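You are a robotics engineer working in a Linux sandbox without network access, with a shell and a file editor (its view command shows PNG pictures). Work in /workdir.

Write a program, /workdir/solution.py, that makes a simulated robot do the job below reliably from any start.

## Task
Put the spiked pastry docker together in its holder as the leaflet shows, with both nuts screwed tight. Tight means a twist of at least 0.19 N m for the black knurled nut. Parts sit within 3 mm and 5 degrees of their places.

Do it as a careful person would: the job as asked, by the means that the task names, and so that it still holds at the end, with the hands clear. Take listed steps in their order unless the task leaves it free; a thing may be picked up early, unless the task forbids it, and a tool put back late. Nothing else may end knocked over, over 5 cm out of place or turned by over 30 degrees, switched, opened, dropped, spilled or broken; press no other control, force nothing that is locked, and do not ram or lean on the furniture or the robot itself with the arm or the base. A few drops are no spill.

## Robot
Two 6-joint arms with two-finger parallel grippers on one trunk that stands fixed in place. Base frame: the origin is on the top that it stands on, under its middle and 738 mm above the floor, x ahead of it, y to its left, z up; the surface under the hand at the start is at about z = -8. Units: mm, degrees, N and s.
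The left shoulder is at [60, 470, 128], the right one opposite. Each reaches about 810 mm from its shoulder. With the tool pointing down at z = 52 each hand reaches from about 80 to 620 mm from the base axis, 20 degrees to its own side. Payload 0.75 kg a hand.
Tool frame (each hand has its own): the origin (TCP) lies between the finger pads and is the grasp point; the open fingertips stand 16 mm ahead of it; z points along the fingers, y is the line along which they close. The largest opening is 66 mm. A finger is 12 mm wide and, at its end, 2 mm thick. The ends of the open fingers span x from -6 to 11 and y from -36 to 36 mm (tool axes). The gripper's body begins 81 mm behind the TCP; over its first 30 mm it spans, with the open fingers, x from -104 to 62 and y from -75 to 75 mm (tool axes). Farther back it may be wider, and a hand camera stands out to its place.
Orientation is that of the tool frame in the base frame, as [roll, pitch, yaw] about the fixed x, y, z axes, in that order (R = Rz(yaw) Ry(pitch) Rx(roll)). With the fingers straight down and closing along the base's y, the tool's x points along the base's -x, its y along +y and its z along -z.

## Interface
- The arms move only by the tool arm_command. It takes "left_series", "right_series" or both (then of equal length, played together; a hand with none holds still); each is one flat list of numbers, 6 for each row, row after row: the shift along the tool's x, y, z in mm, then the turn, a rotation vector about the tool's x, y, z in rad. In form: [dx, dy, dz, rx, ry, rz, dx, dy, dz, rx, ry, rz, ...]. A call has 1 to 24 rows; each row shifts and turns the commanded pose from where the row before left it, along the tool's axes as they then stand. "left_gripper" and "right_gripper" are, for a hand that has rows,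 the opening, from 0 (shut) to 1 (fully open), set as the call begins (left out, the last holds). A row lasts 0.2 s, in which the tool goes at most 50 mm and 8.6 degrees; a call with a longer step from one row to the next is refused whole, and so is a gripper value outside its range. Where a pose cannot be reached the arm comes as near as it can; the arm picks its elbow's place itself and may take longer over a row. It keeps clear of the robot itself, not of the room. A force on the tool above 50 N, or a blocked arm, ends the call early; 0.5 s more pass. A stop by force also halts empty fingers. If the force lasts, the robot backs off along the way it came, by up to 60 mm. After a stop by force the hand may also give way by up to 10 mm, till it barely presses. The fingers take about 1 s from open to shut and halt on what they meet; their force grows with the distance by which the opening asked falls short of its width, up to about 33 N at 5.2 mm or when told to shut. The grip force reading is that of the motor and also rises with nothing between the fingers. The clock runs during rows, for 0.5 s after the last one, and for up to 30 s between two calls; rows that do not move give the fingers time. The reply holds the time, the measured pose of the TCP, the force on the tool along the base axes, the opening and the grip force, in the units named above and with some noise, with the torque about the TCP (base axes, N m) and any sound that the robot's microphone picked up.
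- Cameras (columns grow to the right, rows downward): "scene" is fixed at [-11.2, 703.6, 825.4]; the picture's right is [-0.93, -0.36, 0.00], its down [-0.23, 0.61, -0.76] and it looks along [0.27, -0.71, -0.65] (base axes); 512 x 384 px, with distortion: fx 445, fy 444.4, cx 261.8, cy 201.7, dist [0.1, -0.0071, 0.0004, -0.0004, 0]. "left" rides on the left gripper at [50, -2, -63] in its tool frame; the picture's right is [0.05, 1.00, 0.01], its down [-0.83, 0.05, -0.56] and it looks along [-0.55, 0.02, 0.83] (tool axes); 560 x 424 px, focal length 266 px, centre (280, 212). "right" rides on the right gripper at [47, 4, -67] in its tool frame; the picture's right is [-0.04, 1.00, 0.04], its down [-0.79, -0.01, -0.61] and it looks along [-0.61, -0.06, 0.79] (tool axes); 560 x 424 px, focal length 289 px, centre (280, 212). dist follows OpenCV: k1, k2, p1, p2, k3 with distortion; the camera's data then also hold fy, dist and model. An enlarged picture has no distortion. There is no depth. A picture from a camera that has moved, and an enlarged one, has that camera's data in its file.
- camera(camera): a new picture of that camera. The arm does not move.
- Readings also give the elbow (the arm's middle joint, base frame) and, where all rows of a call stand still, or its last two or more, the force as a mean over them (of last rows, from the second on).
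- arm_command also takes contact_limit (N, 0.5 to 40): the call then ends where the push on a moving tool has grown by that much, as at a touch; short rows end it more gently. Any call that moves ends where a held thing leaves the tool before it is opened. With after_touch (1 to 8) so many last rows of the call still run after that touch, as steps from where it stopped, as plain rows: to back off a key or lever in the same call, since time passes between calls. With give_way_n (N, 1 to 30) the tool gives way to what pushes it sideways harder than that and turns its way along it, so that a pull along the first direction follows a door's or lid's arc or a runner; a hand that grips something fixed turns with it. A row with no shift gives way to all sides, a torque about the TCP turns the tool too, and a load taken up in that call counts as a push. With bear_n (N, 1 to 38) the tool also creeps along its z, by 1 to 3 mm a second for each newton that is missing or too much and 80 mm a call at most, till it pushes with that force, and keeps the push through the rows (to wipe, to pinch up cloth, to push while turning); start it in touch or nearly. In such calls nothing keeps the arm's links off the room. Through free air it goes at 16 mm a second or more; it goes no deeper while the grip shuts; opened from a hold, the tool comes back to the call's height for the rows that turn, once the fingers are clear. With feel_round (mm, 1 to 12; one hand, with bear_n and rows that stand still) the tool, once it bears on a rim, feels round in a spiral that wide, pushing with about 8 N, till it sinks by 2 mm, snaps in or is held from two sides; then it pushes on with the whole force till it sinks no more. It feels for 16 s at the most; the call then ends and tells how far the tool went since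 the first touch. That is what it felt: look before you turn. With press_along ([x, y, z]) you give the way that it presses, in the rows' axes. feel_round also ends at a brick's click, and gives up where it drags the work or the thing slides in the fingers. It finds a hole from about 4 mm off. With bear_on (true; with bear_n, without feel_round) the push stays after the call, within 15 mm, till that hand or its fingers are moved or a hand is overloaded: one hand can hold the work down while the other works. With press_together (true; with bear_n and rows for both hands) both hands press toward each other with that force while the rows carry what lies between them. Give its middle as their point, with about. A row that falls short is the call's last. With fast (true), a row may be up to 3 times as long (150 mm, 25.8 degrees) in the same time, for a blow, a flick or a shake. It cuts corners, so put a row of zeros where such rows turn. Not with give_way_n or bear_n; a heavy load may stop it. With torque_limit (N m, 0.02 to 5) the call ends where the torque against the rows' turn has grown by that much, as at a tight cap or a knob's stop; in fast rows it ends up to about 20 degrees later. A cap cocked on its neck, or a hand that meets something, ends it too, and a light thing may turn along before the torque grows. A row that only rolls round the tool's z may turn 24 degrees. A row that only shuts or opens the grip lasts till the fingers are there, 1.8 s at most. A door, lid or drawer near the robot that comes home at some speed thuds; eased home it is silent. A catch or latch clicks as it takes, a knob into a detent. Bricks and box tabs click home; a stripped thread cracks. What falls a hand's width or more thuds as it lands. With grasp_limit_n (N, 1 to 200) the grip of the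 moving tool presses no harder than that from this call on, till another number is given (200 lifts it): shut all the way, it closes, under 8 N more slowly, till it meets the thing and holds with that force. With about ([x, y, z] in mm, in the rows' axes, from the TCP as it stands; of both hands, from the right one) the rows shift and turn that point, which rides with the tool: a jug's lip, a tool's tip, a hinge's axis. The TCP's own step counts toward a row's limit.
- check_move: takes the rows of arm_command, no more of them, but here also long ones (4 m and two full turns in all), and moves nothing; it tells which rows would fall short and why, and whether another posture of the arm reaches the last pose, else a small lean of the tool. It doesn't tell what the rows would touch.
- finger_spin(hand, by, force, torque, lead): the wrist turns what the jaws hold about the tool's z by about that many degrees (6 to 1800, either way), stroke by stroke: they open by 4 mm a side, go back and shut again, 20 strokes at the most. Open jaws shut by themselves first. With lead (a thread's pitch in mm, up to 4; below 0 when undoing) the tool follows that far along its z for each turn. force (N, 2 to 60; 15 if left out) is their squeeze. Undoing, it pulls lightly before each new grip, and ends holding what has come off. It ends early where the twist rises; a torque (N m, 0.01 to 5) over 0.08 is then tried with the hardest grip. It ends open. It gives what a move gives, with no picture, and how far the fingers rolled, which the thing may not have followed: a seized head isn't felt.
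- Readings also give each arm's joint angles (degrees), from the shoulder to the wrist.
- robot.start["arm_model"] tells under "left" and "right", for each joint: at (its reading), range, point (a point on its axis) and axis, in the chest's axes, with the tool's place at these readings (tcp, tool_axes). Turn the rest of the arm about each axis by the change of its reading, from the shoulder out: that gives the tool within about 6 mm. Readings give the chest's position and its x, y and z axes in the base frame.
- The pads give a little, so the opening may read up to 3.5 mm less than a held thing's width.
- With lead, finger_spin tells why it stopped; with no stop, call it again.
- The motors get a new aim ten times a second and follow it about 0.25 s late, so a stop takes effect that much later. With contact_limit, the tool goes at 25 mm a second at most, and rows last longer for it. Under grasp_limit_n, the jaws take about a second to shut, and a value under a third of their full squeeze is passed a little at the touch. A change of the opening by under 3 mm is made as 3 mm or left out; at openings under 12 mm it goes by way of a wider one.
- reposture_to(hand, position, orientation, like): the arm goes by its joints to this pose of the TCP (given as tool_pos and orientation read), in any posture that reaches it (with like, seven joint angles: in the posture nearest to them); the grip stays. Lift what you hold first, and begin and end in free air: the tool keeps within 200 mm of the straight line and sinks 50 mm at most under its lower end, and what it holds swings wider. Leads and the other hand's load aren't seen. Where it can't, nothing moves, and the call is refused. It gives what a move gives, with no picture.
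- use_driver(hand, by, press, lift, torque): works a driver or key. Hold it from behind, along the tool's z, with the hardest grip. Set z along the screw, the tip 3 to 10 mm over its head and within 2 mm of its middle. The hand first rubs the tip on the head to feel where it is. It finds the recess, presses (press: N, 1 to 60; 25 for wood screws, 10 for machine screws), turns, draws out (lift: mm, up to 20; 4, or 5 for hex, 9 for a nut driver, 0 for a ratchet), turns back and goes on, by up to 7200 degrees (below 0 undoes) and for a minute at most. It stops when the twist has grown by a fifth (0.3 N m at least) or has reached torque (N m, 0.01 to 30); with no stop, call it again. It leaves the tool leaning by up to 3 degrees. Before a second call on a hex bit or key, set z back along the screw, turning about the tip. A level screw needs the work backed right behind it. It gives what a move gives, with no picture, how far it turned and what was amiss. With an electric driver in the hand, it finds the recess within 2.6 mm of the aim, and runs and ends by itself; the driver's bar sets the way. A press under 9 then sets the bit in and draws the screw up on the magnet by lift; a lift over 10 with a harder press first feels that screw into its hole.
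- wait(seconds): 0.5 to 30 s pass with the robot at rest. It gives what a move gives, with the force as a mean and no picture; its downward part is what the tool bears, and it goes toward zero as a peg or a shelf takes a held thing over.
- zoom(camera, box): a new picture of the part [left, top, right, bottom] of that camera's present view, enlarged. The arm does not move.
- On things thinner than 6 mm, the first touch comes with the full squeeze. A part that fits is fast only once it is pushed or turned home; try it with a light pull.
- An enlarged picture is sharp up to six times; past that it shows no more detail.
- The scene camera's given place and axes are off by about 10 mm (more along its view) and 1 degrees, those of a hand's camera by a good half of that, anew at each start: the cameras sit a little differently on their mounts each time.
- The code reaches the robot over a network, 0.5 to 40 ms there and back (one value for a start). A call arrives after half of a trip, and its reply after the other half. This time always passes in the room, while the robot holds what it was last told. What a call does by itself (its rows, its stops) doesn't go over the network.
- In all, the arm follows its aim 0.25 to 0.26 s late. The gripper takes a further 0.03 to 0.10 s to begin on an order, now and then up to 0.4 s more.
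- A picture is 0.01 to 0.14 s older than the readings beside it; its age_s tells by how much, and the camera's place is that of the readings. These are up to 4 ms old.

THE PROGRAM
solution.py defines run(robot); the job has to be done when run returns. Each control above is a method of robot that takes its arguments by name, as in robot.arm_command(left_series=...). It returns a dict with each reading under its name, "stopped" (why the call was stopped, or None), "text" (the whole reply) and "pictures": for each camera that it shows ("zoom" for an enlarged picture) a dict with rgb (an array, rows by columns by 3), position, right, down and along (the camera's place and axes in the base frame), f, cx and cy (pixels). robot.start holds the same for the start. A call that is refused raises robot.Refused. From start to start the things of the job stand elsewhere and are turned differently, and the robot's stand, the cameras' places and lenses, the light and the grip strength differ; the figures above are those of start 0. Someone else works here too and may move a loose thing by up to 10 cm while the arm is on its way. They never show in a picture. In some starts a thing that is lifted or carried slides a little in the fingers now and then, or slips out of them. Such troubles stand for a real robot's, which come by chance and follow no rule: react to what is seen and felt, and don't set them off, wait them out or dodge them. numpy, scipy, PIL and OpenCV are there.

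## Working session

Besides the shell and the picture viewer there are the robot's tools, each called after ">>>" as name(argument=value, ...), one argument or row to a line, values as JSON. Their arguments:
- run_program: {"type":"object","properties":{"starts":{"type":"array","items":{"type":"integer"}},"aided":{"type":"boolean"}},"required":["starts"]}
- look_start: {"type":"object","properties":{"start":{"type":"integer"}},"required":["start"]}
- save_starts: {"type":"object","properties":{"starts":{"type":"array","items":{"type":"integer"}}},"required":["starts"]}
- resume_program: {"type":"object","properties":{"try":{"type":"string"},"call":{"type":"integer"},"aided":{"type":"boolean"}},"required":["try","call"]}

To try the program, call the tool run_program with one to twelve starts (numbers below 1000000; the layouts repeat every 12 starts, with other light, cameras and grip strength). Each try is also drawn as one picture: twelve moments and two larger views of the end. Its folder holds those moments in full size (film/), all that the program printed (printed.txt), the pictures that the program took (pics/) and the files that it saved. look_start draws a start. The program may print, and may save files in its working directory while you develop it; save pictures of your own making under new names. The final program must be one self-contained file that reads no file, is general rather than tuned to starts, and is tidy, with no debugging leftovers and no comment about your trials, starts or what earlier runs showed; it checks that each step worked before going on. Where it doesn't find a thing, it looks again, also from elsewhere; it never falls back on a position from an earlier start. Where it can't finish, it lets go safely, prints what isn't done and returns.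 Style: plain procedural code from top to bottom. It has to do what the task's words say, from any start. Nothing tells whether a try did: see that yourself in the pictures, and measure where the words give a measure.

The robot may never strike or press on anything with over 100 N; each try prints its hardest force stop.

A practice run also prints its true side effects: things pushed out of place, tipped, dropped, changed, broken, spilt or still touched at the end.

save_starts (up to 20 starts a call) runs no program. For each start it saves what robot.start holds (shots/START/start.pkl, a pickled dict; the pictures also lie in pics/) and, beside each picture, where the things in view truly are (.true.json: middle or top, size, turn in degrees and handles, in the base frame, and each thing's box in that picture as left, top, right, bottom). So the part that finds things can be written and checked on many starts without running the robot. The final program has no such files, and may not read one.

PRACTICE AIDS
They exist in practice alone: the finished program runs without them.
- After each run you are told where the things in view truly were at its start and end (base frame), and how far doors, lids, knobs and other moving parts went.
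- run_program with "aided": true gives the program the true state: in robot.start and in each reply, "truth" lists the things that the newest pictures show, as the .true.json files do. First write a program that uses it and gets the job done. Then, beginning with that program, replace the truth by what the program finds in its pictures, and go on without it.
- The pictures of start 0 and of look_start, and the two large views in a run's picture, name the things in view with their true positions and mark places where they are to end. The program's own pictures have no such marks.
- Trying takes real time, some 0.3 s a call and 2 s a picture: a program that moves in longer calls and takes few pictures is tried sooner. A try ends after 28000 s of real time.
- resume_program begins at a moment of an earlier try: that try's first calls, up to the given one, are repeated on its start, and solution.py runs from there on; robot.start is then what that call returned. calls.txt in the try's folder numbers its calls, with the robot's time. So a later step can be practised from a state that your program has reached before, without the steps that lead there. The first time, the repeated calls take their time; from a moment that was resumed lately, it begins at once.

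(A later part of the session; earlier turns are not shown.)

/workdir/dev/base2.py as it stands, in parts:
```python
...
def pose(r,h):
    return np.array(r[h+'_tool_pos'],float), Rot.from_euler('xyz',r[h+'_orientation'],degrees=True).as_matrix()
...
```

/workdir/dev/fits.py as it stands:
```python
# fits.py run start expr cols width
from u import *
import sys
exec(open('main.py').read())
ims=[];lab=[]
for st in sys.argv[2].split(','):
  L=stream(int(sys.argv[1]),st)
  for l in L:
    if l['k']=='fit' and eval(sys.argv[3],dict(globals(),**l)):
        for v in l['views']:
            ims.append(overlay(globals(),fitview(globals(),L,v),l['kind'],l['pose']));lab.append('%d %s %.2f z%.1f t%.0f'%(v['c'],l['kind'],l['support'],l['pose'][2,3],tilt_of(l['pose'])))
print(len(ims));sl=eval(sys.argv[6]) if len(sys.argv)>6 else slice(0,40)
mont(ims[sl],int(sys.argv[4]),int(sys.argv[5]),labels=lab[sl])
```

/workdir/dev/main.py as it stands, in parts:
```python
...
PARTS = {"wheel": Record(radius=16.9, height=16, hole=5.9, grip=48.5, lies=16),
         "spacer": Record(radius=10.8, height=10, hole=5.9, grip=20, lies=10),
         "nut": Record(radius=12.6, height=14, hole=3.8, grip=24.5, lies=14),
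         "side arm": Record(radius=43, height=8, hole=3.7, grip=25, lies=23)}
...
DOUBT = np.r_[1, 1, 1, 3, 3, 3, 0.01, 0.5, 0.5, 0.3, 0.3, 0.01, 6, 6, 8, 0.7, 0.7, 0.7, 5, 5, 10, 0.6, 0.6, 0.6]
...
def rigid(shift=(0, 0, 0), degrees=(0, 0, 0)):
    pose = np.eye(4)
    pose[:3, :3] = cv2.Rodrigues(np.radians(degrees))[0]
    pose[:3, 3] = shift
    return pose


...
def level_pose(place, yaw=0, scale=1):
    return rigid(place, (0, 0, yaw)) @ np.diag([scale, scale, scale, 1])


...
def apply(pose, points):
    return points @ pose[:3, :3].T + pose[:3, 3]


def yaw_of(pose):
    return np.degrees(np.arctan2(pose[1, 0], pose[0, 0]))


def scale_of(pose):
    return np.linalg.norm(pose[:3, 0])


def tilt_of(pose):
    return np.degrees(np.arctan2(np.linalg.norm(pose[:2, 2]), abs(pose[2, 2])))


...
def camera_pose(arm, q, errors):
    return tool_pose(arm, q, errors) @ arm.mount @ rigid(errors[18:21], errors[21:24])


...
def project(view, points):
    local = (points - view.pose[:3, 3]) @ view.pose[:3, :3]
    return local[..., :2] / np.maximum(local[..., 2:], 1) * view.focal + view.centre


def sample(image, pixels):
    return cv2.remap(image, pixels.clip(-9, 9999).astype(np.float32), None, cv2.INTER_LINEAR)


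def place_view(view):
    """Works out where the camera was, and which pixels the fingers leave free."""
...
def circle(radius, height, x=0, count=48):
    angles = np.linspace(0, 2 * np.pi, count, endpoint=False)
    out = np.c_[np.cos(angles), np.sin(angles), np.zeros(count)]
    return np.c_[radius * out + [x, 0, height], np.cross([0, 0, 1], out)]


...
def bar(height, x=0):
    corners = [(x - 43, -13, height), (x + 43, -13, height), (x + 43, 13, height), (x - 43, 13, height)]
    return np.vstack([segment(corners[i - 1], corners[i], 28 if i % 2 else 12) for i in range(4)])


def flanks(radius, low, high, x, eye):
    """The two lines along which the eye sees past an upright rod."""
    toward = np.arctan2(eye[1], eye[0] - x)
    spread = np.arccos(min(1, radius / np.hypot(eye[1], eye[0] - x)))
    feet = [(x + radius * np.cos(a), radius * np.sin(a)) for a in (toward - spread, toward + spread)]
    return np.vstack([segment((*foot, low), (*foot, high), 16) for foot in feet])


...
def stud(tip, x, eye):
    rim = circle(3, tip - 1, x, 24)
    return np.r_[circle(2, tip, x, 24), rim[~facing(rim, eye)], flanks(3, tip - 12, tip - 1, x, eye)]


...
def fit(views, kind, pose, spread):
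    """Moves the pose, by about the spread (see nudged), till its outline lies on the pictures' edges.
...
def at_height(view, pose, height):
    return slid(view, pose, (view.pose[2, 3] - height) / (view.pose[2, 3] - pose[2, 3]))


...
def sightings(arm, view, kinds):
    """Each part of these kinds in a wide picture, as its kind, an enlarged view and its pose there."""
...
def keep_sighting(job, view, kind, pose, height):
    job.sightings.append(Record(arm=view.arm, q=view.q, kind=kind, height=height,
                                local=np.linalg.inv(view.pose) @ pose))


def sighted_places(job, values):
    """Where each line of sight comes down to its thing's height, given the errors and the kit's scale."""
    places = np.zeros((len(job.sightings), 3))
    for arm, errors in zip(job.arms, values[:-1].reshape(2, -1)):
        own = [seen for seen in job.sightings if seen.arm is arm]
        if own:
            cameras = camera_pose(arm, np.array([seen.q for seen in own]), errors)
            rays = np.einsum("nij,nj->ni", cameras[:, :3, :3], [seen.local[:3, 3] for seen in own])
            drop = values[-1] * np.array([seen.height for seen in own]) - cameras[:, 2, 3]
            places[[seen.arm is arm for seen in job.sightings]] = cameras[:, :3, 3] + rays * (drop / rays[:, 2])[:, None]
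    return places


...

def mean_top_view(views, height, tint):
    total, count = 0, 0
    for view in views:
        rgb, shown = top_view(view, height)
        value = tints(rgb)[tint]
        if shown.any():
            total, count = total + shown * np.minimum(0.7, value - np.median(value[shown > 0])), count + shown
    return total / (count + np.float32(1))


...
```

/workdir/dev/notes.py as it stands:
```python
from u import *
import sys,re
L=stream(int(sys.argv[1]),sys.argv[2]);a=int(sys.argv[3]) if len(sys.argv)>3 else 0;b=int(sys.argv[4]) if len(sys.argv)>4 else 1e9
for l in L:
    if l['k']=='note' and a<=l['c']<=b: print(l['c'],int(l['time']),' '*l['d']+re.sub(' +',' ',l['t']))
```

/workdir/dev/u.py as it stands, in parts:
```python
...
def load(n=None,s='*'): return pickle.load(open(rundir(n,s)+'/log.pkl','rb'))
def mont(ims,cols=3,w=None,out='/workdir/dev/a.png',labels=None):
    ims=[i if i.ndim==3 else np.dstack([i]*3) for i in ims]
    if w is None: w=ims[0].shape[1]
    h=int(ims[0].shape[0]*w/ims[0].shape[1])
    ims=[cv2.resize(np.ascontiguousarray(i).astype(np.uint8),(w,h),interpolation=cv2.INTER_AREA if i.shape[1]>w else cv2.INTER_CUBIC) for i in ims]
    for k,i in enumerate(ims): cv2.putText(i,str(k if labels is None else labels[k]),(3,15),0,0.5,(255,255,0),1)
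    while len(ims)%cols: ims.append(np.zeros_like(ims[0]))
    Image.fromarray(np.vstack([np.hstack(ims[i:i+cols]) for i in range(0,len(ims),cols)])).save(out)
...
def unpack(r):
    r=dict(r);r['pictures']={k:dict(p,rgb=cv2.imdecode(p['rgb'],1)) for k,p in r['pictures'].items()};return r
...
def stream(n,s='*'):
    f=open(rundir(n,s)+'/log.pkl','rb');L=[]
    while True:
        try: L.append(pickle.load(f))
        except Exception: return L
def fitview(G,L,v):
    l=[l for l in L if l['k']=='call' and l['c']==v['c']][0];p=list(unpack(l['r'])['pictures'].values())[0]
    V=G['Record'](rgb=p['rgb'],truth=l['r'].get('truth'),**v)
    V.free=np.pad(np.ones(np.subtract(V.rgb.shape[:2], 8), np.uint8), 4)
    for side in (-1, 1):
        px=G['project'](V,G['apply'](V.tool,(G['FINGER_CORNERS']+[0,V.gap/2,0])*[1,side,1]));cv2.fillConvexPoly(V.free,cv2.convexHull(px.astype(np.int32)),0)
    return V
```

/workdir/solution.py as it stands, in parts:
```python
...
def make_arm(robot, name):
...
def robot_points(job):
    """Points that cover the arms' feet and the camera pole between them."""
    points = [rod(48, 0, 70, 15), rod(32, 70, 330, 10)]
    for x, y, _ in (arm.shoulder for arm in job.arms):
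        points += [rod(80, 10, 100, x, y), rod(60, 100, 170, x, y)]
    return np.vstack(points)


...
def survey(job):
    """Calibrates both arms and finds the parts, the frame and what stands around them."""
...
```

>>> run_program(
  starts=[6],
  aided=true,
)

```text
start 6: the program ran to its end; ended at 2143 s after 2058 calls; force stops 0; side effects: none; picture: runs/019_start6/film.png
truly, at the start (base frame, mm): spiked wheel middle [209.0, 166.0, 3.0], turned 17.0 degrees; blue spacer middle [410.0, -50.0, 0.0], turned -122.0 degrees; spiked wheel middle [151.0, -157.0, 3.0], turned -12.0 degrees; blue spacer middle [334.0, 31.0, 0.0], turned 174.0 degrees; spiked wheel middle [335.0, 122.0, 3.0], turned -54.0 degrees; blue spacer middle [134.0, 24.0, 0.0], turned -147.0 degrees; spiked wheel middle [220.0, -309.0, 3.0], turned 18.0 degrees; side arm middle [220.0, -399.0, 14.0], turned 25.0 degrees; black knurled nut middle [343.0, -263.0, 2.0], turned 113.0 degrees; black knurled nut middle [378.0, -147.0, 2.0], turned 10.0 degrees; chestnut paste roll middle [449.0, 455.0, 16.0], turned -96.0 degrees; clear barrel middle [342.0, 395.0, 20.0], turned -75.0 degrees; red seal ring middle [359.0, 483.0, -2.0]; paste board middle [449.0, 455.0, -3.0], turned -96.0 degrees; piston middle [480.0, 382.0, 35.0], turned -65.0 degrees; docker frame middle [282.0, -149.0, 66.0], turned -95.0 degrees
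truly, at the end (base frame, mm): spiked wheel middle [290.0, -64.0, 71.0], turned -146.0 degrees; spiked wheel middle [290.0, -64.0, 20.0], turned -149.0 degrees; blue spacer middle [290.0, -63.0, 58.0], turned -42.0 degrees; spiked wheel middle [290.0, -64.0, 97.0], turned -50.0 degrees; blue spacer middle [290.0, -63.0, 84.0], turned -165.0 degrees; spiked wheel middle [290.0, -63.0, 46.0], turned -147.0 degrees; side arm middle [285.0, -92.0, 125.0], turned -100.0 degrees; black knurled nut middle [343.0, -263.0, 2.0], turned 113.0 degrees; black knurled nut middle [378.0, -147.0, 2.0], turned 10.0 degrees; catch cup middle [235.0, 523.0, 5.0], turned -76.0 degrees; perforated die middle [247.0, 428.0, 9.0], turned -115.0 degrees; clear barrel middle [342.0, 395.0, 20.0], turned -75.0 degrees; red seal ring middle [359.0, 483.0, -2.0]; short rest middle [220.0, -399.0, 2.0], turned -65.0 degrees; chestnut paste roll middle [449.0, 455.0, 16.0], turned -96.0 degrees; press base middle [404.0, 648.0, 79.0], turned -76.0 degrees
Not finished: a side arm couldn't be put on. On the frame: wheel, spacer, wheel, spacer, wheel, spacer, wheel.
```

```bash
cd /workdir/dev; python3 notes.py 19 6 | cut -c1-190 > /tmp/n.txt; wc /tmp/n.txt; head -90 /tmp/n.txt; tail -1 /tmp/n.txt; grep -n "> mount" /tmp/n.txt
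```

```text
  647  9078 49102 /tmp/n.txt
0 0  > survey 
174 76  < survey None
174 76 scale 0.98 frame <283.1 -69.2 0.0 y-94 t0.0 s0.983> 97 wheel<207.9 163.6 15.8 y38 t0.0 s0.978> wheel<333.2 117.7 15.8 y12 t0.0 s0.993> spacer<406.5 -55.1 9.9 y-3 t0.0 s0.990> spacer<3
174 76  > measure_frame 
175 84    travel right True <281.7 -514.3 305.7 y167 t3.3 s1.000> [-10. -25. 100. 0. 100. -0.]
177 90   travel left True <267.1 -65.3 156.7 y112 t12.9 s1.000> [69. 37. 50. -2. 80. 5.]
180 97    travel left True <294.6 503.3 310.1 y-174 t5.6 s1.000> [ -9. -25. 100. 0. 100. 0.]
181 101   travel right True <278.6 -72.2 174.7 y101 t1.4 s1.000> [ 61. 20. 73. 2. 86. 138.]
183 104   travel right True <260.7 -93.0 175.3 y170 t1.4 s1.000> [62. 15. 81. 2. 83. 69.]
185 107   travel right True <268.8 -117.4 176.5 y-119 t1.2 s1.000> [59. 11. 86. 2. 81. -4.]
187 110   travel right True <295.4 -117.2 181.2 y-49 t0.6 s1.000> [ 56. 13. 82. 2. 83. -77.]
189 112   travel right True <306.7 -91.6 181.2 y20 t0.8 s1.000> [ 57. 19. 74. 2. 85. -146.]
190 112  < measure_frame None
190 112 scale 0.97 frame <286.0 -70.5 -0.4 y-96 t0.0 s0.968> 108 wheel<207.9 163.6 15.8 y38 t0.0 s0.978> wheel<333.2 117.7 15.8 y12 t0.0 s0.993> spacer<406.5 -55.1 9.9 y-3 t0.0 s0.990> space
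190 112  > mount wheel 0 34
190 112   > pick right wheel<146.3 -158.8 15.8 y11 t0.0 s1.023>
191 117    travel right True <145.8 -157.1 69.2 y11 t0.7 s1.000> [ 75. 2. 120. 2. 56. -119.]
192 117    > search wheel <146.3 -158.8 15.8 y11 t0.0 s1.023>
194 124     travel right True <86.7 -208.9 207.6 y-140 t0.9 s1.000> [ 85. -18. 113. 2. 83. 42.]
198 124    < search None
198 124   < pick False
198 124   > pick right wheel<145.8 -159.3 15.5 y11 t0.0 s0.968>
199 127    travel right True <149.8 -154.1 70.1 y-124 t0.7 s1.000> [ 75. 2. 119. 2. 56. 17.]
204 131    lower True [0.18 1.31 0.68] push 2.4
206 133    settle True [0.15 0.9 0.89] push 1.6
211 137    lower True [ 0.24 -0.59 -0.12] push 2.3
214 140   < pick True
214 140   > thread right <286.0 -70.5 32.5 y-96 t0.0 s0.968>
216 146    travel right True <284.5 -73.9 169.7 y99 t0.9 s1.000> [ 61. 20. 74. 2. 84. 139.]
217 146    load True <4.0 -0.1 2.0 y-135 t2.1 s0.968> at <283.8 -70.0 167.6 y-126 t2.7 s0.968> gap 48.2
219 149    settle True [0.22 0.04 0.74] push 1.2
225 153    lower True [0.17 0.49 1.03] push 2.5
241 167    lower True [ 0.96 -1.31 -0.44] push 3.3
242 167    load True <3.6 0.5 2.0 y-135 t2.1 s0.968> at <285.8 -69.5 66.6 y-126 t3.4 s0.968> gap 48.2
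245 172   < thread True
245 172   > inspect right wheel 0 34
246 174    travel right True <267.5 -56.9 175.7 y143 t0.7 s1.000> [63. 21. 71. 2. 86. 98.]
249 180    travel right True <304.8 -81.5 170.3 y-37 t1.3 s1.000> [ 58. 21. 73. 2. 85. -88.]
250 180   < inspect <286.5 -68.8 32.3 y-98 t5.2 s0.968>
250 180  < mount None
250 180  > mount spacer 0 44
250 180   > pick right spacer<406.5 -55.1 9.9 y-3 t0.0 s0.990>
251 184    travel right True <405.4 -51.3 63.7 y-48 t0.9 s1.000> [ 51. 43. 56. 2. 80. -84.]
257 188    lower True [0.65 0.21 1.41] push 1.6
257 188    settle True [ 0.65 0.21 -0.59] push 1.6
263 193    lower True [ 1.13 -0.01 2.5 ] push 1.6
266 196   < pick True
266 196   > thread right <287.8 -70.7 42.2 y-98 t0.0 s0.968>
268 205    travel right True <290.7 -72.9 160.0 y82 t1.0 s1.000> [ 60. 21. 75. 2. 83. 155.]
269 205    load True <3.1 0.2 5.9 y-45 t0.6 s0.968> at <291.3 -70.0 154.0 y127 t0.4 s0.968> gap 19.7
284 216    settle True [-0.47 0.09 -0.17] push -1.1
292 222    lower True [0.11 0.13 0.59] push 1.3
297 226    lower False [ -0.59 -1.3 -60.13] push 11.8
303 231    lower False [ -0.1 -2.17 -59.92] push 22.2
307 234    lower False [ -1.72 -1.68 -59.72] push 24.7
310 237    lower False [ 0.44 1.03 -59.77] push 25.7
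312 239    lower False [ 0.74 -1.29 -59.8 ] push 20.7
314 239    load True <3.0 0.2 5.6 y-45 t2.4 s0.968> at <287.0 -70.8 120.6 y127 t2.0 s0.968> gap 19.6
317 242   < thread True
317 242   > inspect right spacer 0 44
318 245    travel right True <270.0 -57.3 175.7 y141 t1.0 s1.000> [63. 22. 71. 2. 86. 99.]
321 251    travel right True <307.2 -83.0 170.4 y-38 t1.2 s1.000> [ 57. 21. 73. 2. 85. -87.]
322 251   < inspect <285.4 -68.2 40.7 y-98 t1.6 s0.968>
322 251  < mount None
322 251  > mount wheel 0 60
322 251   > pick right wheel<211.8 -310.5 15.5 y41 t0.0 s0.968>
323 255    travel right True <215.1 -304.9 68.7 y-94 t0.5 s1.000> [ 47. -16. 139. 2. 54. -42.]
327 258    lower True [ 0.49 0.93 -0.48] push 3.0
328 259    settle True [-0.54 0.36 0.2 ] push 2.2
333 263    lower True [ 0.44 -1.15 -0.33] push 2.1
336 266   < pick True
336 266   > thread right <288.1 -71.0 57.7 y-98 t0.0 s0.968>
338 273    travel right True <289.6 -76.4 168.8 y97 t1.4 s1.000> [ 60. 20. 74. 2. 85. 141.]
339 273    load True <4.6 -0.1 2.2 y-135 t1.7 s0.968> at <288.9 -71.9 166.5 y-128 t2.6 s0.968> gap 48.2
354 285    settle True [-0.12 -0.31 -2.21] push -1.2
363 292    lower True [ 0.06 0.52 -0.07] push 1.8
367 295    lower False [ -0.8 -1.1 -60.35] push 8.5
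383 309    lower True [ 1.7 -1.57 -0.2 ] push 4.1
384 309    load True <4.6 -0.2 2.0 y-135 t2.5 s0.968> at <287.5 -69.5 66.6 y-128 t1.4 s0.968> gap 48.2
387 314   < thread True
387 314   > inspect right wheel 0 60
388 316    travel right True <280.6 -74.2 169.3 y141 t0.3 s1.000> [61. 19. 76. 3. 83. 97.]
391 323    travel right True <318.3 -101.4 164.6 y-38 t0.5 s1.000> [ 55. 19. 77. 3. 82. -90.]
392 323   < inspect <284.8 -68.6 56.8 y-98 t3.4 s0.968>
392 323  < mount None
392 323  > mount spacer 0 70
392 323   > pick right spacer<330.7 27.2 9.9 y-3 t0.0 s0.997>
393 326    travel right True <341.9 12.6 62.6 y-18 t0.5 s1.000> [ 60. 46. 50. 2. 81. -105.]
398 330    lower True [-0.36 -1.93 0.59] push 1.2
410 339    settle True [-0.18 0.46 -0.22] push -0.6
2058 2143 cpu 95.7
15:190 112  > mount wheel 0 34
41:250 180  > mount spacer 0 44
65:322 251  > mount wheel 0 60
86:392 323  > mount spacer 0 70
110:473 403  > mount wheel 0 86
139:550 479  > mount spacer 0 96
163:618 543  > mount wheel 0 112
184:681 605  > mount side arm 30.0 122
```

View /workdir/runs/019_start6/film.png

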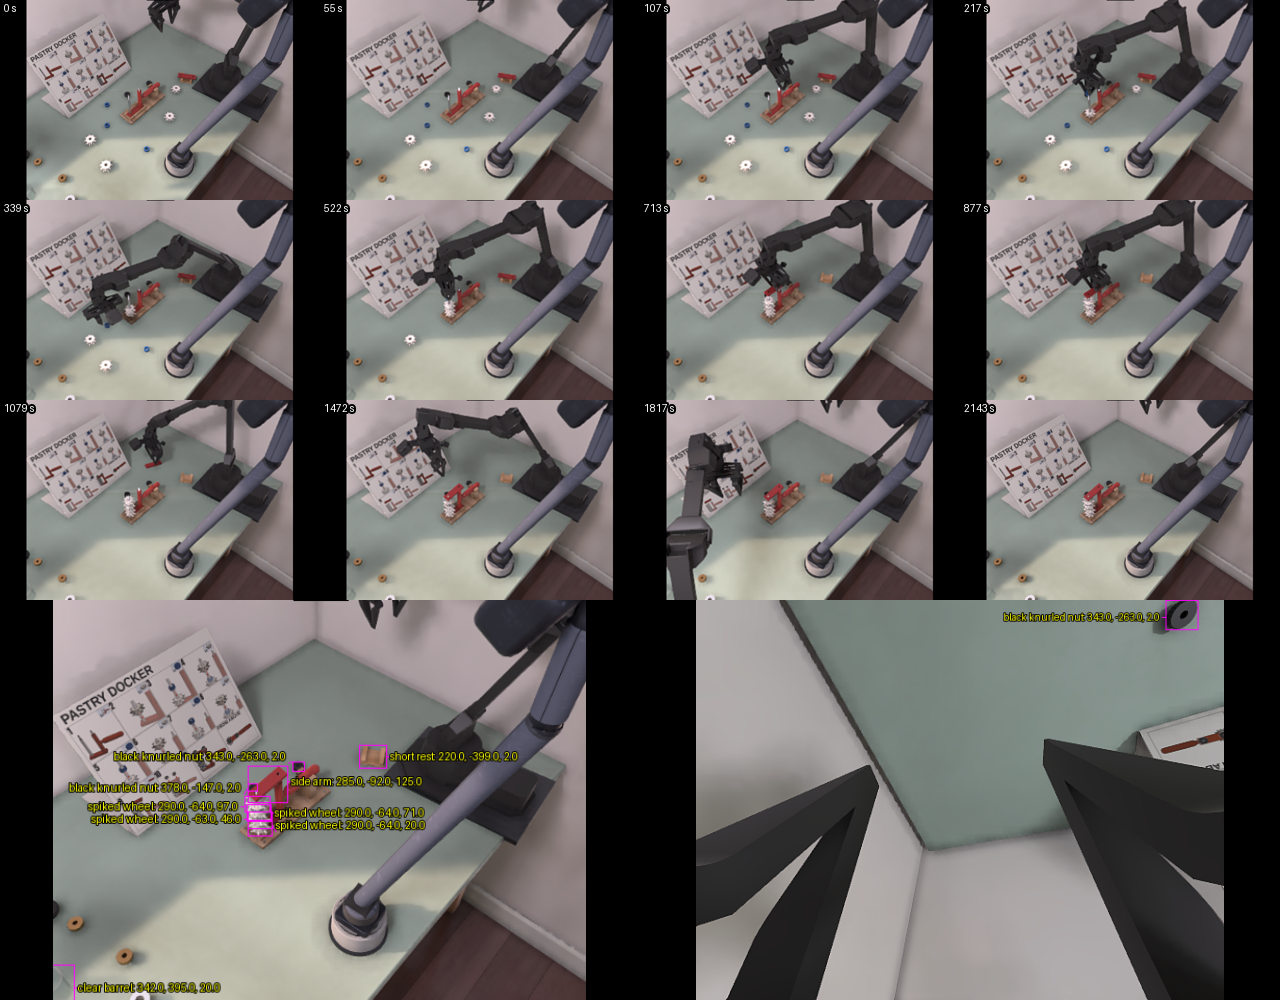

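```bash
cd /workdir/dev && python3 fits.py 19 6 "kind=='frame' and spread[6]==0 or (kind=='studs' and c in (250,681))" 3 560 "slice(0,9)"
```

```text
10
```

View /workdir/dev/a.png

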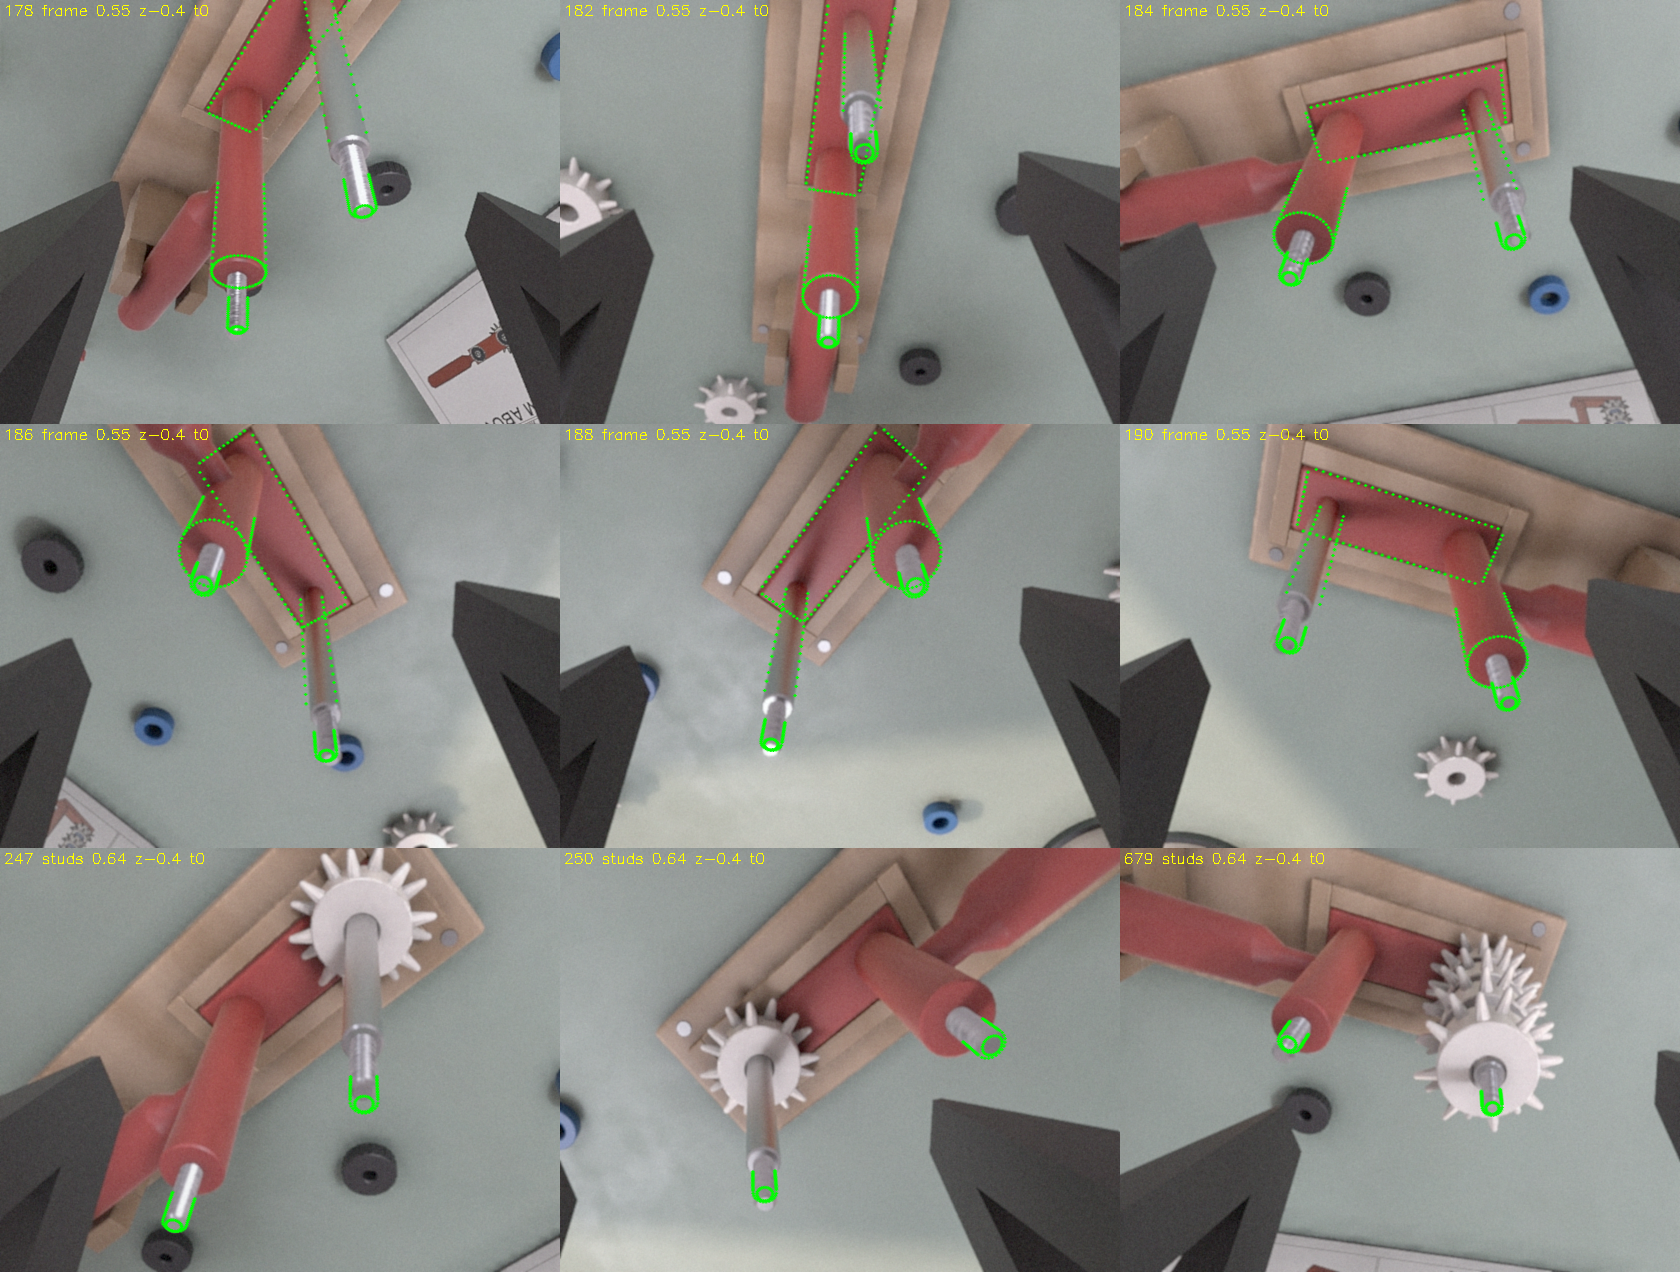

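```bash
cd /workdir/dev && cat > w3.py <<'EOF'
from u import *
exec(open('main.py').read())
L=stream(19,6)
l=[l for l in L if l['k']=='fit' and l['kind']=='frame'][-1]
V=[fitview(globals(),L,v) for v in l['views']];F=l['pose']
print([ (round(scale_of(x['pose']),4),x['pose'][2,3]) for x in L if x['k']=='fit' and x['kind']=='frame'])
print([t for t in V[1].truth if 'frame' in t['name']])
ims=[]
for x in (-1,60):
  for v in V:
    P=apply(F,np.array([x,0,122.]));e=v.pose[:3,3]-P;e[2]=0;e/=np.linalg.norm(e);r=np.cross([0,0,1],e)
    a,b=np.meshgrid(np.arange(-140,140)/10,np.arange(250,-250,-1)/10)
    im=sample(v.rgb,project(v,P+a[...,None]*r+b[...,None]*np.array([0,0,1])))
    im[::50,:8]=255;im[:8,40::50]=255
    ims.append(im)
mont(ims,6)
pickle.dump((V,F),open('/tmp/fr6.pkl','wb'))
EOF
python3 w3.py
```

```text
[(np.float64(0.9794), np.float64(0.0)), (np.float64(0.9848), np.float64(-1.064624387142069)), (np.float64(0.9678), np.float64(-0.37266912306291616))]
[{'name': 'docker frame', 'centre': [282.0, -149.0, 66.0], 'size': [195.0, 26.0, 123.0], 'yaw': -95.0, 'tilt': 0, 'foot_top_z': [4.0, 128.0]}]
```

View /workdir/dev/a.png

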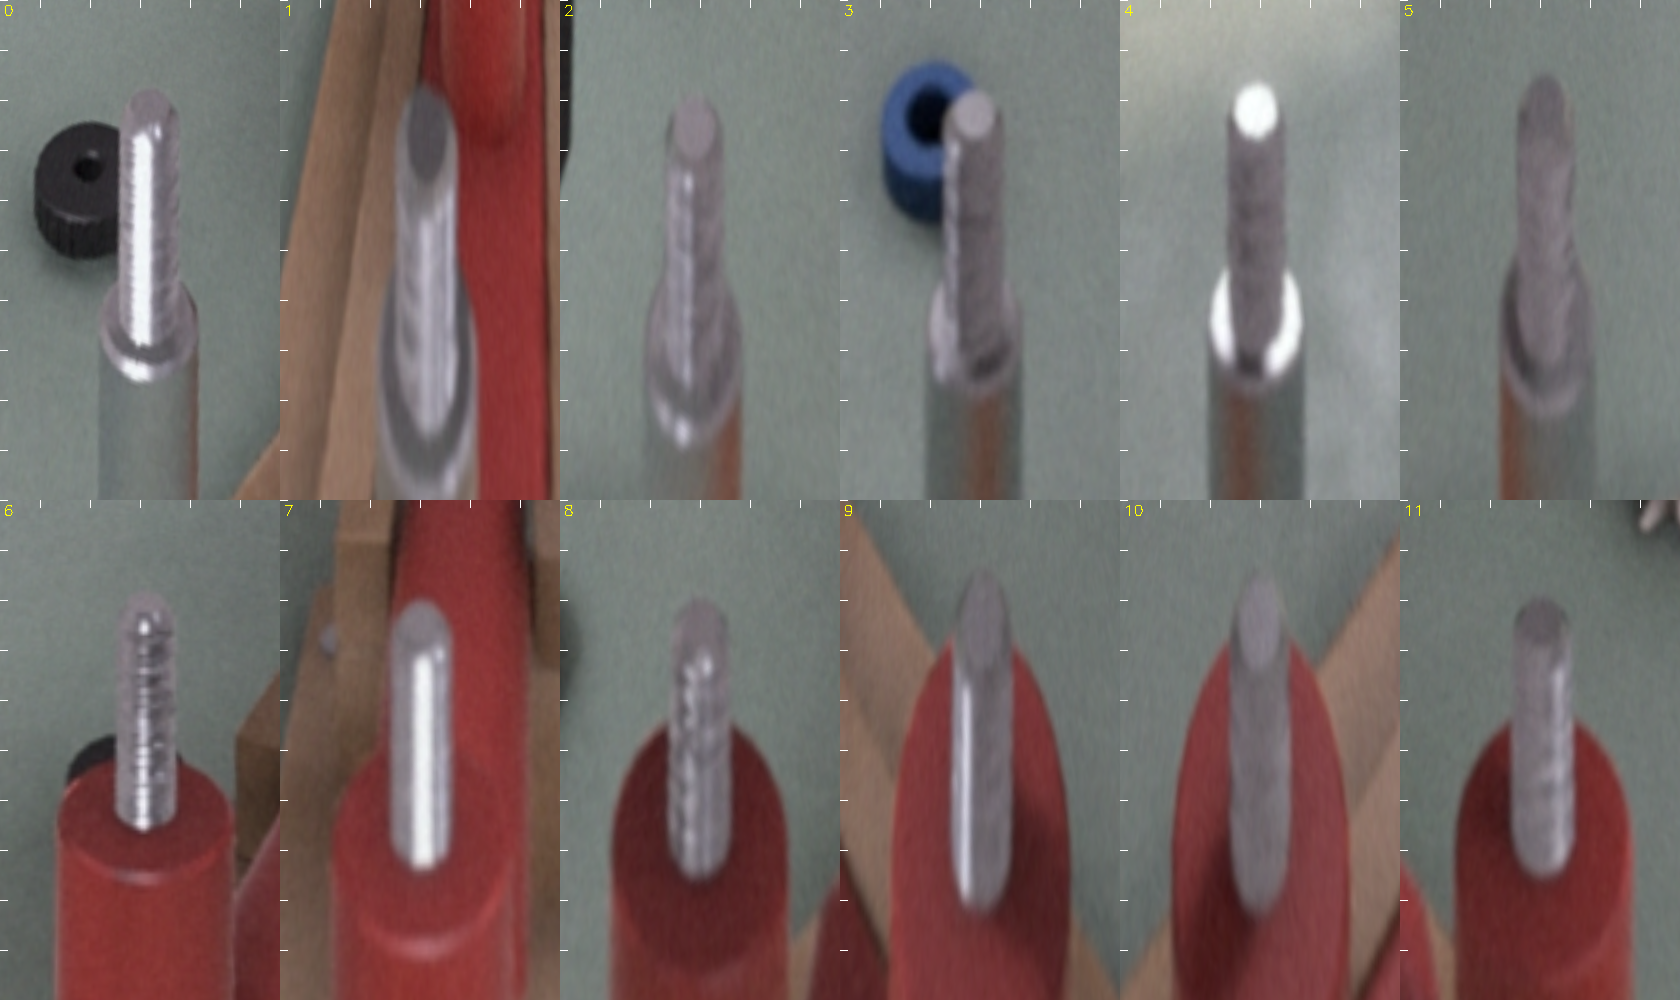

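```bash
cd /workdir/dev && cat >> u.py <<'EOF'
class Replay:
    Refused=KeyError
    def __init__(s,L): s.start=unpack(L[0]['r']);s.it=iter([l for l in L if l['k']=='call'])
    def __getattr__(s,n):
        if n.startswith('__'): raise AttributeError
        def f(**kw):
            l=next(s.it);assert l['n']==n,(l['c'],l['n'],n);return unpack(l['r'])
        return f
EOF
cat > w4.py <<'EOF'
from u import *
exec(open('../runs/019_start6/solution.py').read().split('# ---- development hook')[0])
L=stream(19,6);robot=Replay(L)
job = Record(arms=[make_arm(robot, name) for name in ("right", "left")], sightings=[], scale=1.0,frame=None, loose=[], mounted=[], clutter=None)
job.fixed = robot_points(job);survey(job)
A={a.name:a for a in job.arms}
for a in job.arms: a.robot=None
out=[]
for l in L:
    if l['k']=='fit' and l['c']>174 and l['c']<800:
        V=[fitview(globals(),L,v) for v in l['views']]
        for v in V: v.arm=A[v.arm]
        out.append(dict(l,views=V))
pickle.dump((job,out),open('/tmp/job6.pkl','wb'))
for l in out:
    if l['by'][-2:]==['pick','recognise']: print(l['c'],l['kind'],l['support'].round(2),l['guess'][:3,3],l['pose'][:3,3],scale_of(l['pose']).round(3))
EOF
python3 w4.py;  python3 fits.py 19 6 "by[-2:]==['pick','recognise'] and c<800 or by[-1]=='check_load' and spread[3]>0 and c<760" 6 280 "slice(0,30)"
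```

```text
0Traceback (most recent call last):
  File "/workdir/dev/fits.py", line 13, in <module>
    mont(ims[sl],int(sys.argv[4]),int(sys.argv[5]),labels=lab[sl])
    ~~~~^^^^^^^^^^^^^^^^^^^^^^^^^^^^^^^^^^^^^^^^^^^^^^^^^^^^^^^^^^
  File "/workdir/dev/u.py", line 12, in mont
    h=int(ims[0].shape[0]*w/ims[0].shape[1])
          ~~~^^^
IndexError: list index out of range
```

View /workdir/dev/a.png

```text
The path /workdir/dev/a.png does not exist. Please provide a valid path.
```

```bash
cd /workdir/dev && sed -i "s/l\['by'\]\[-2:\]==\['pick','recognise'\]/l['by'][-3:-1]==['pick','recognise']/" w4.py && python3 w4.py;  python3 fits.py 19 6 "by[-3:-1]==['pick','recognise'] and c<800 or by[-2]=='check_load' and spread[3]>0 and c<760" 6 280 "slice(0,30)"
```

```text
192 wheel 0.85 [ 146.32 -158.78   15.8 ] [ 147.56 -159.26   15.8 ] 0.968
200 wheel 0.92 [ 145.77 -159.25   15.49] [ 146.06 -160.26   15.49] 0.968
252 spacer 0.97 [406.51 -55.05   9.88] [407.46 -55.73   9.88] 0.975
324 wheel 0.94 [ 211.8  -310.5    15.49] [ 212.97 -312.72   15.49] 0.967
394 spacer 0.98 [330.71  27.15   9.88] [331.91  26.97   9.88] 0.976
475 wheel 0.96 [333.17 117.67  15.8 ] [332.34 116.07  15.8 ] 0.953
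480 wheel 0.93 [207.87 163.62  15.8 ] [207.53 162.01  15.8 ] 0.962
552 spacer 0.98 [131.    21.53   9.88] [130.64  20.93   9.88] 0.975
620 wheel 0.92 [332.53 116.34  15.49] [332.32 116.36  15.49] 0.961
683 side arm 0.93 [ 213.16 -401.76   22.71] [ 211.49 -402.65   22.71] 0.969
28
```

View /workdir/dev/a.png

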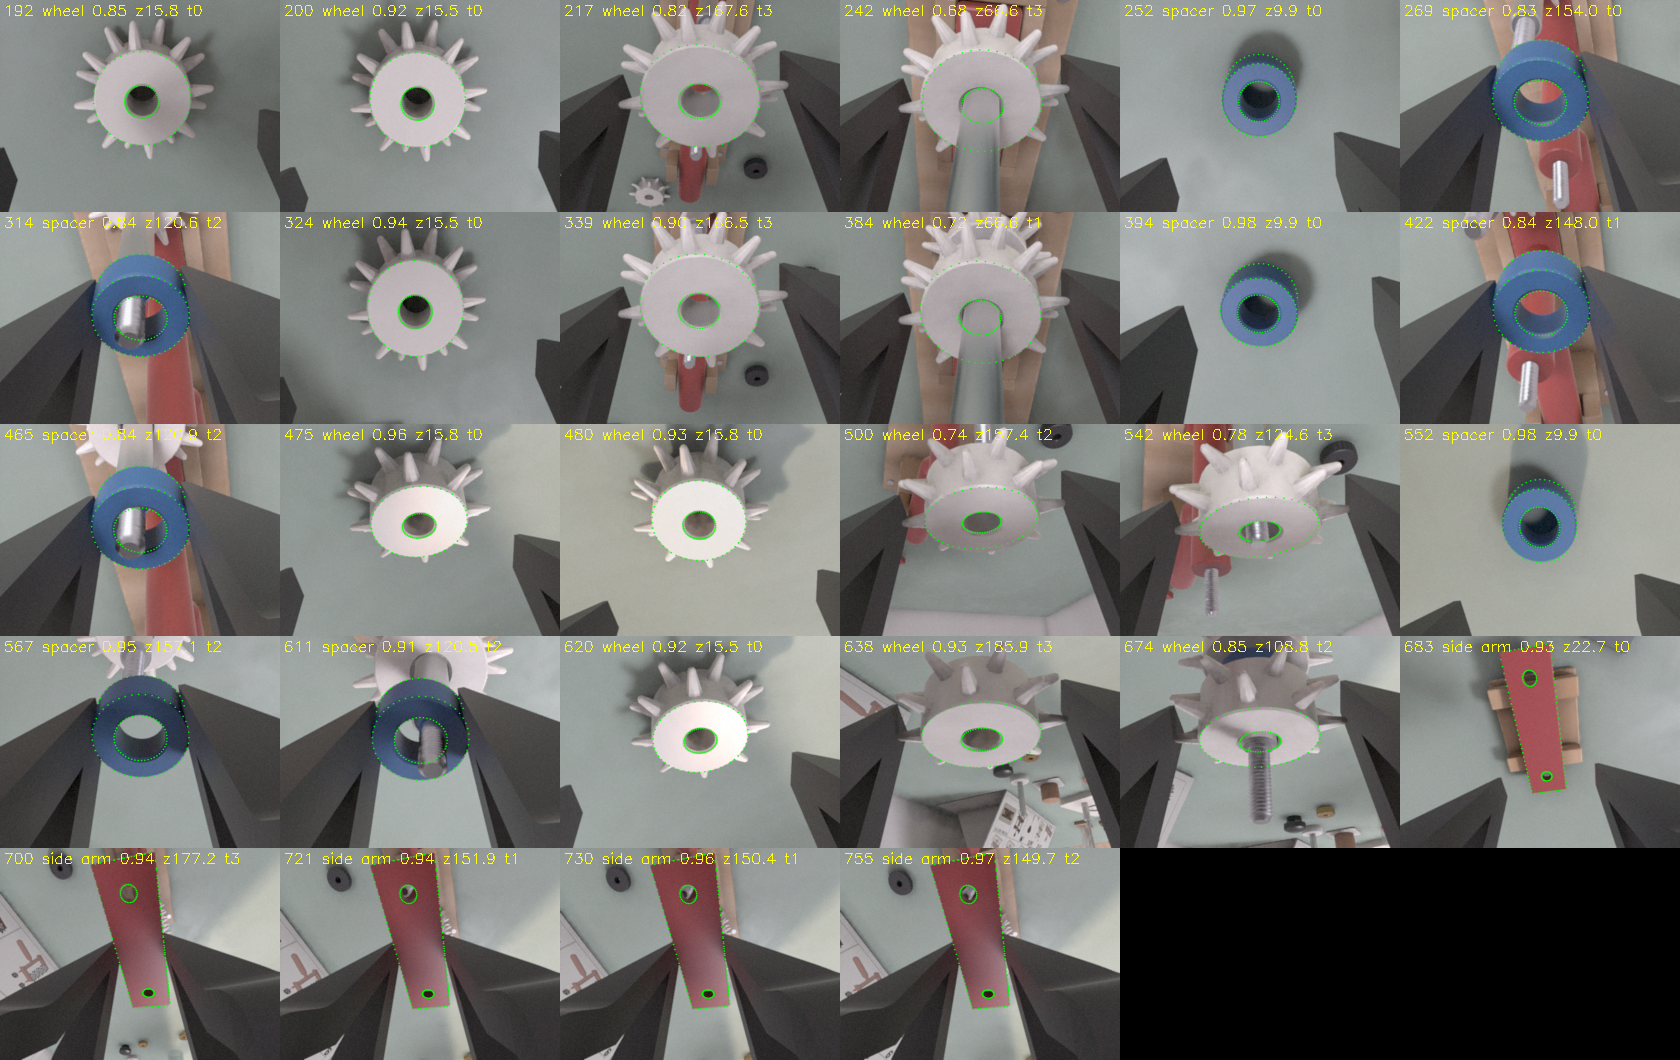

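```bash
cd /workdir/dev && python3 - <<'EOF'
s=open('main.py').read()
a=s.index('def sighted_places');b=s.index('def mean_top_view')
s=s[:a]+'''def sighted_places(job, errors):
    """Where each line of sight comes down to its thing's height, given both arms' errors."""
    places = np.zeros((len(job.sightings), 3))
    for arm, own_errors in zip(job.arms, errors.reshape(2, -1)):
        own = [seen for seen in job.sightings if seen.arm is arm]
        if own:
            cameras = camera_pose(arm, np.array([seen.q for seen in own]), own_errors)
            rays = np.einsum("nij,nj->ni", cameras[:, :3, :3], [seen.local[:3, 3] for seen in own])
            drop = job.scale * np.array([seen.height for seen in own]) - cameras[:, 2, 3]
            places[[seen.arm is arm for seen in job.sightings]] = cameras[:, :3, 3] + rays * (drop / rays[:, 2])[:, None]
    return places


def calibrate(job, widths):
    """Finds the arms' errors that make the sightings of each thing coincide, and returns their places.

    Sightings count as the same thing when they are about a width apart; the widths narrow in turn.
    """
    doubt, errors = np.r_[DOUBT, DOUBT], np.r_[job.arms[0].errors, job.arms[1].errors]
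    kinds = np.array([seen.kind for seen in job.sightings])
    noise = np.array([0.05 + np.linalg.norm(seen.local[:3, 3]) / 1400 for seen in job.sightings])
    for width in widths:
        places = sighted_places(job, errors)[:, :2]
        distances = np.linalg.norm(places[:, None] - places, axis=2)
        same = np.exp(-0.5 * (distances / width) ** 2) * (kinds[:, None] == kinds) / noise ** 2
        scatter = (np.eye(len(kinds)) - same / same.sum(1, keepdims=True)) / (noise[:, None] + width / 12)
        slopes = np.array([100 * (scatter @ (sighted_places(job, errors + step)[:, :2] - places)).ravel()
                           for step in np.diag(doubt) / 100])
        errors = errors - doubt * np.linalg.solve(slopes @ slopes.T + np.eye(len(doubt)),
                                                  slopes @ (scatter @ places).ravel() + errors / doubt)
    job.arms[0].errors, job.arms[1].errors = errors.reshape(2, -1)
    return sighted_places(job, errors)


'''+s[b:]
open('main.py','w').write(s)
EOF
cat > w5.py <<'EOF'
from u import *
exec(open('main.py').read())
job,out=pickle.load(open('/tmp/job6.pkl','rb'))
job.scale=.985;n0=len(job.sightings)
H=[l for l in out if l['by'][-3:-1]==['pick','recognise']]
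for l in H: keep_sighting(job,l['views'][0],l['kind'],l['pose'],PARTS[l['kind']].lies)
def rep():
    X=sighted_places(job,np.r_[job.arms[0].errors,job.arms[1].errors]);r=np.array([x-np.median(X[np.linalg.norm(X-x,axis=1)<4],0) for x in X])
    print('res far',np.percentile(np.linalg.norm(r[:n0],axis=1),[50,90,100]),'near',np.linalg.norm(r[n0:],axis=1))
    sc=[]
    for seen,x in zip(job.sightings,X):
        c=Record(pose=camera_pose(seen.arm,seen.q,seen.arm.errors));sc.append(scale_of(at_height(c,c.pose@seen.local,x[2])))
    for k in PARTS: print('  ',k,'far',np.round(np.percentile([s for s,o in zip(sc[:n0],job.sightings) if o.kind==k],[10,50,90]),3).tolist(),'near',np.round([s for s,o in zip(sc[n0:],job.sightings[n0:]) if o.kind==k],3).tolist())
    for a in job.arms: print(a.errors)
rep();calibrate(job,[4,3,2,1.5]);rep()
l=[l for l in out if l['kind']=='frame'][1];V=[place_view(v) for v in l['views']]
F=level_pose(l['pose'][:3,3]*[1,1,0],yaw_of(l['pose']),.985)
for sp in [(3,3,3,0,0,2,1),(1,1,1,0,0,1,1),(1,1,1,1,1,1,0)]:
    P,s=fit(V,'frame',F,sp);print(P[:3,3],yaw_of(P),scale_of(P),tilt_of(P),s)
    if sp[3]==0: F=level_pose(P[:3,3]*[1,1,0],yaw_of(P),.985)
old=outline
def one(name,f,at,sp):
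    global outline
    outline=lambda k,eye:f(eye)
    P,s=fit(V,'x',F@rigid(at),sp);Q=np.linalg.inv(F)@P;print(name,Q[:3,3],'yaw %.2f scale %.3f sup %.2f'%(yaw_of(Q),scale_of(Q),s))
one('post rim',lambda e:circle(9,0),(60,0,114),(1,1,2,0,0,0,5))
one('post flank',lambda e:flanks(9,-44,0,0,e),(60,0,114),(1,1,0,0,0,0,5))
one('post stud',lambda e:stud(0,0,e),(60,0,135),(1,1,2,0,0,0,5))
one('axle stud',lambda e:stud(0,0,e),(0,0,135),(1,1,2,0,0,0,5))
one('post tip',lambda e:circle(2.2,0),(60,0,135),(.5,.5,1,0,0,0,10))
one('axle tip',lambda e:circle(2.2,0),(0,0,135),(.5,.5,1,0,0,0,10))
one('axle flank',lambda e:flanks(5,-50,0,0,e),(0,0,112),(1,1,0,0,0,0,8))
one('axle rim',lambda e:circle(4.6,0),(0,0,114),(1,1,2,0,0,0,10))
one('bar',lambda e:bar(0),(30,0,18),(1,1,2,0,0,1,2))
EOF
python3 w5.py
```

```text
res far [0.21 0.38 1.17] near [0.87 1.01 0.77 1.4  0.77 0.41 0.51 0.59 0.43 1.33]
   wheel far [0.972, 0.981, 0.994] near [0.972, 0.97, 0.969, 0.968, 0.973, 0.972]
   spacer far [0.976, 0.984, 0.994] near [0.984, 0.984, 0.98]
   nut far [0.963, 0.984, 1.001] near []
   side arm far [0.953, 0.975, 0.983] near [0.974]
[ 0.06 -0.24  0.4  -2.34  2.13  2.57  0.    0.    0.04  0.   -0.03  0.    0.41  1.36  3.63 -0.12 -0.09  0.03  3.27  1.5   0.49  0.4  -0.24 -0.1 ]
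[ 0.25 -0.01 -0.44  0.58 -0.13 -3.02  0.    0.05  0.04  0.13 -0.02  0.   -0.41 -1.36  5.17  0.06  0.32 -0.12  1.66 -4.84 -0.76  0.06  0.24  0.25]
res far [0.21 0.43 1.31] near [0.16 0.11 0.2  0.32 0.16 0.11 0.13 0.13 0.18 0.44]
   wheel far [0.973, 0.983, 0.994] near [0.98, 0.977, 0.978, 0.97, 0.976, 0.974]
   spacer far [0.976, 0.985, 0.995] near [0.986, 0.986, 0.985]
   nut far [0.964, 0.985, 1.002] near []
   side arm far [0.953, 0.976, 0.985] near [0.983]
[ 0.04 -0.29  0.23 -2.36  2.15  2.59  0.   -0.03 -0.08 -0.07  0.    0.    0.44  1.26  5.14 -0.19 -0.    0.02  3.69  1.71  1.15  0.48 -0.28 -0.15]
[ 0.24  0.04 -0.51  0.57 -0.14 -3.03  0.    0.08 -0.01  0.11  0.01  0.   -0.44 -1.26  5.65  0.08  0.28 -0.12  1.72 -4.91 -0.59  0.07  0.24  0.25]
[285.79 -68.69  -2.18] -95.88174223291018 0.9938898026527129 0.0 0.6685714285714286
[285.78 -68.81  -1.47] -95.91682792669489 0.9912302406484759 0.0 0.6642449403217436
[286.75 -68.88  -0.41] -95.8851058462218 0.9850000000000002 0.49272246433291067 0.7012448132780082
post rim [ 60.29   0.11 112.73] yaw -0.00 scale 0.989 sup 0.68
post flank [ 60.24  -0.03 114.  ] yaw -0.00 scale 0.986 sup 0.86
post stud [ 60.49   0.07 134.5 ] yaw 0.00 scale 0.996 sup 0.75
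axle stud [  0.24   0.05 134.87] yaw -0.00 scale 1.001 sup 0.86
post tip [ 60.3   -0.09 134.55] yaw -0.00 scale 0.985 sup 0.76
axle tip [  0.39   0.   135.01] yaw -0.00 scale 0.940 sup 0.86
axle flank [ -0.05  -0.03 112.  ] yaw 0.00 scale 0.990 sup 0.94
axle rim [  0.34   0.04 114.32] yaw 0.00 scale 0.979 sup 0.71
bar [30.12  0.91 17.44] yaw 0.02 scale 1.000 sup 0.75
```

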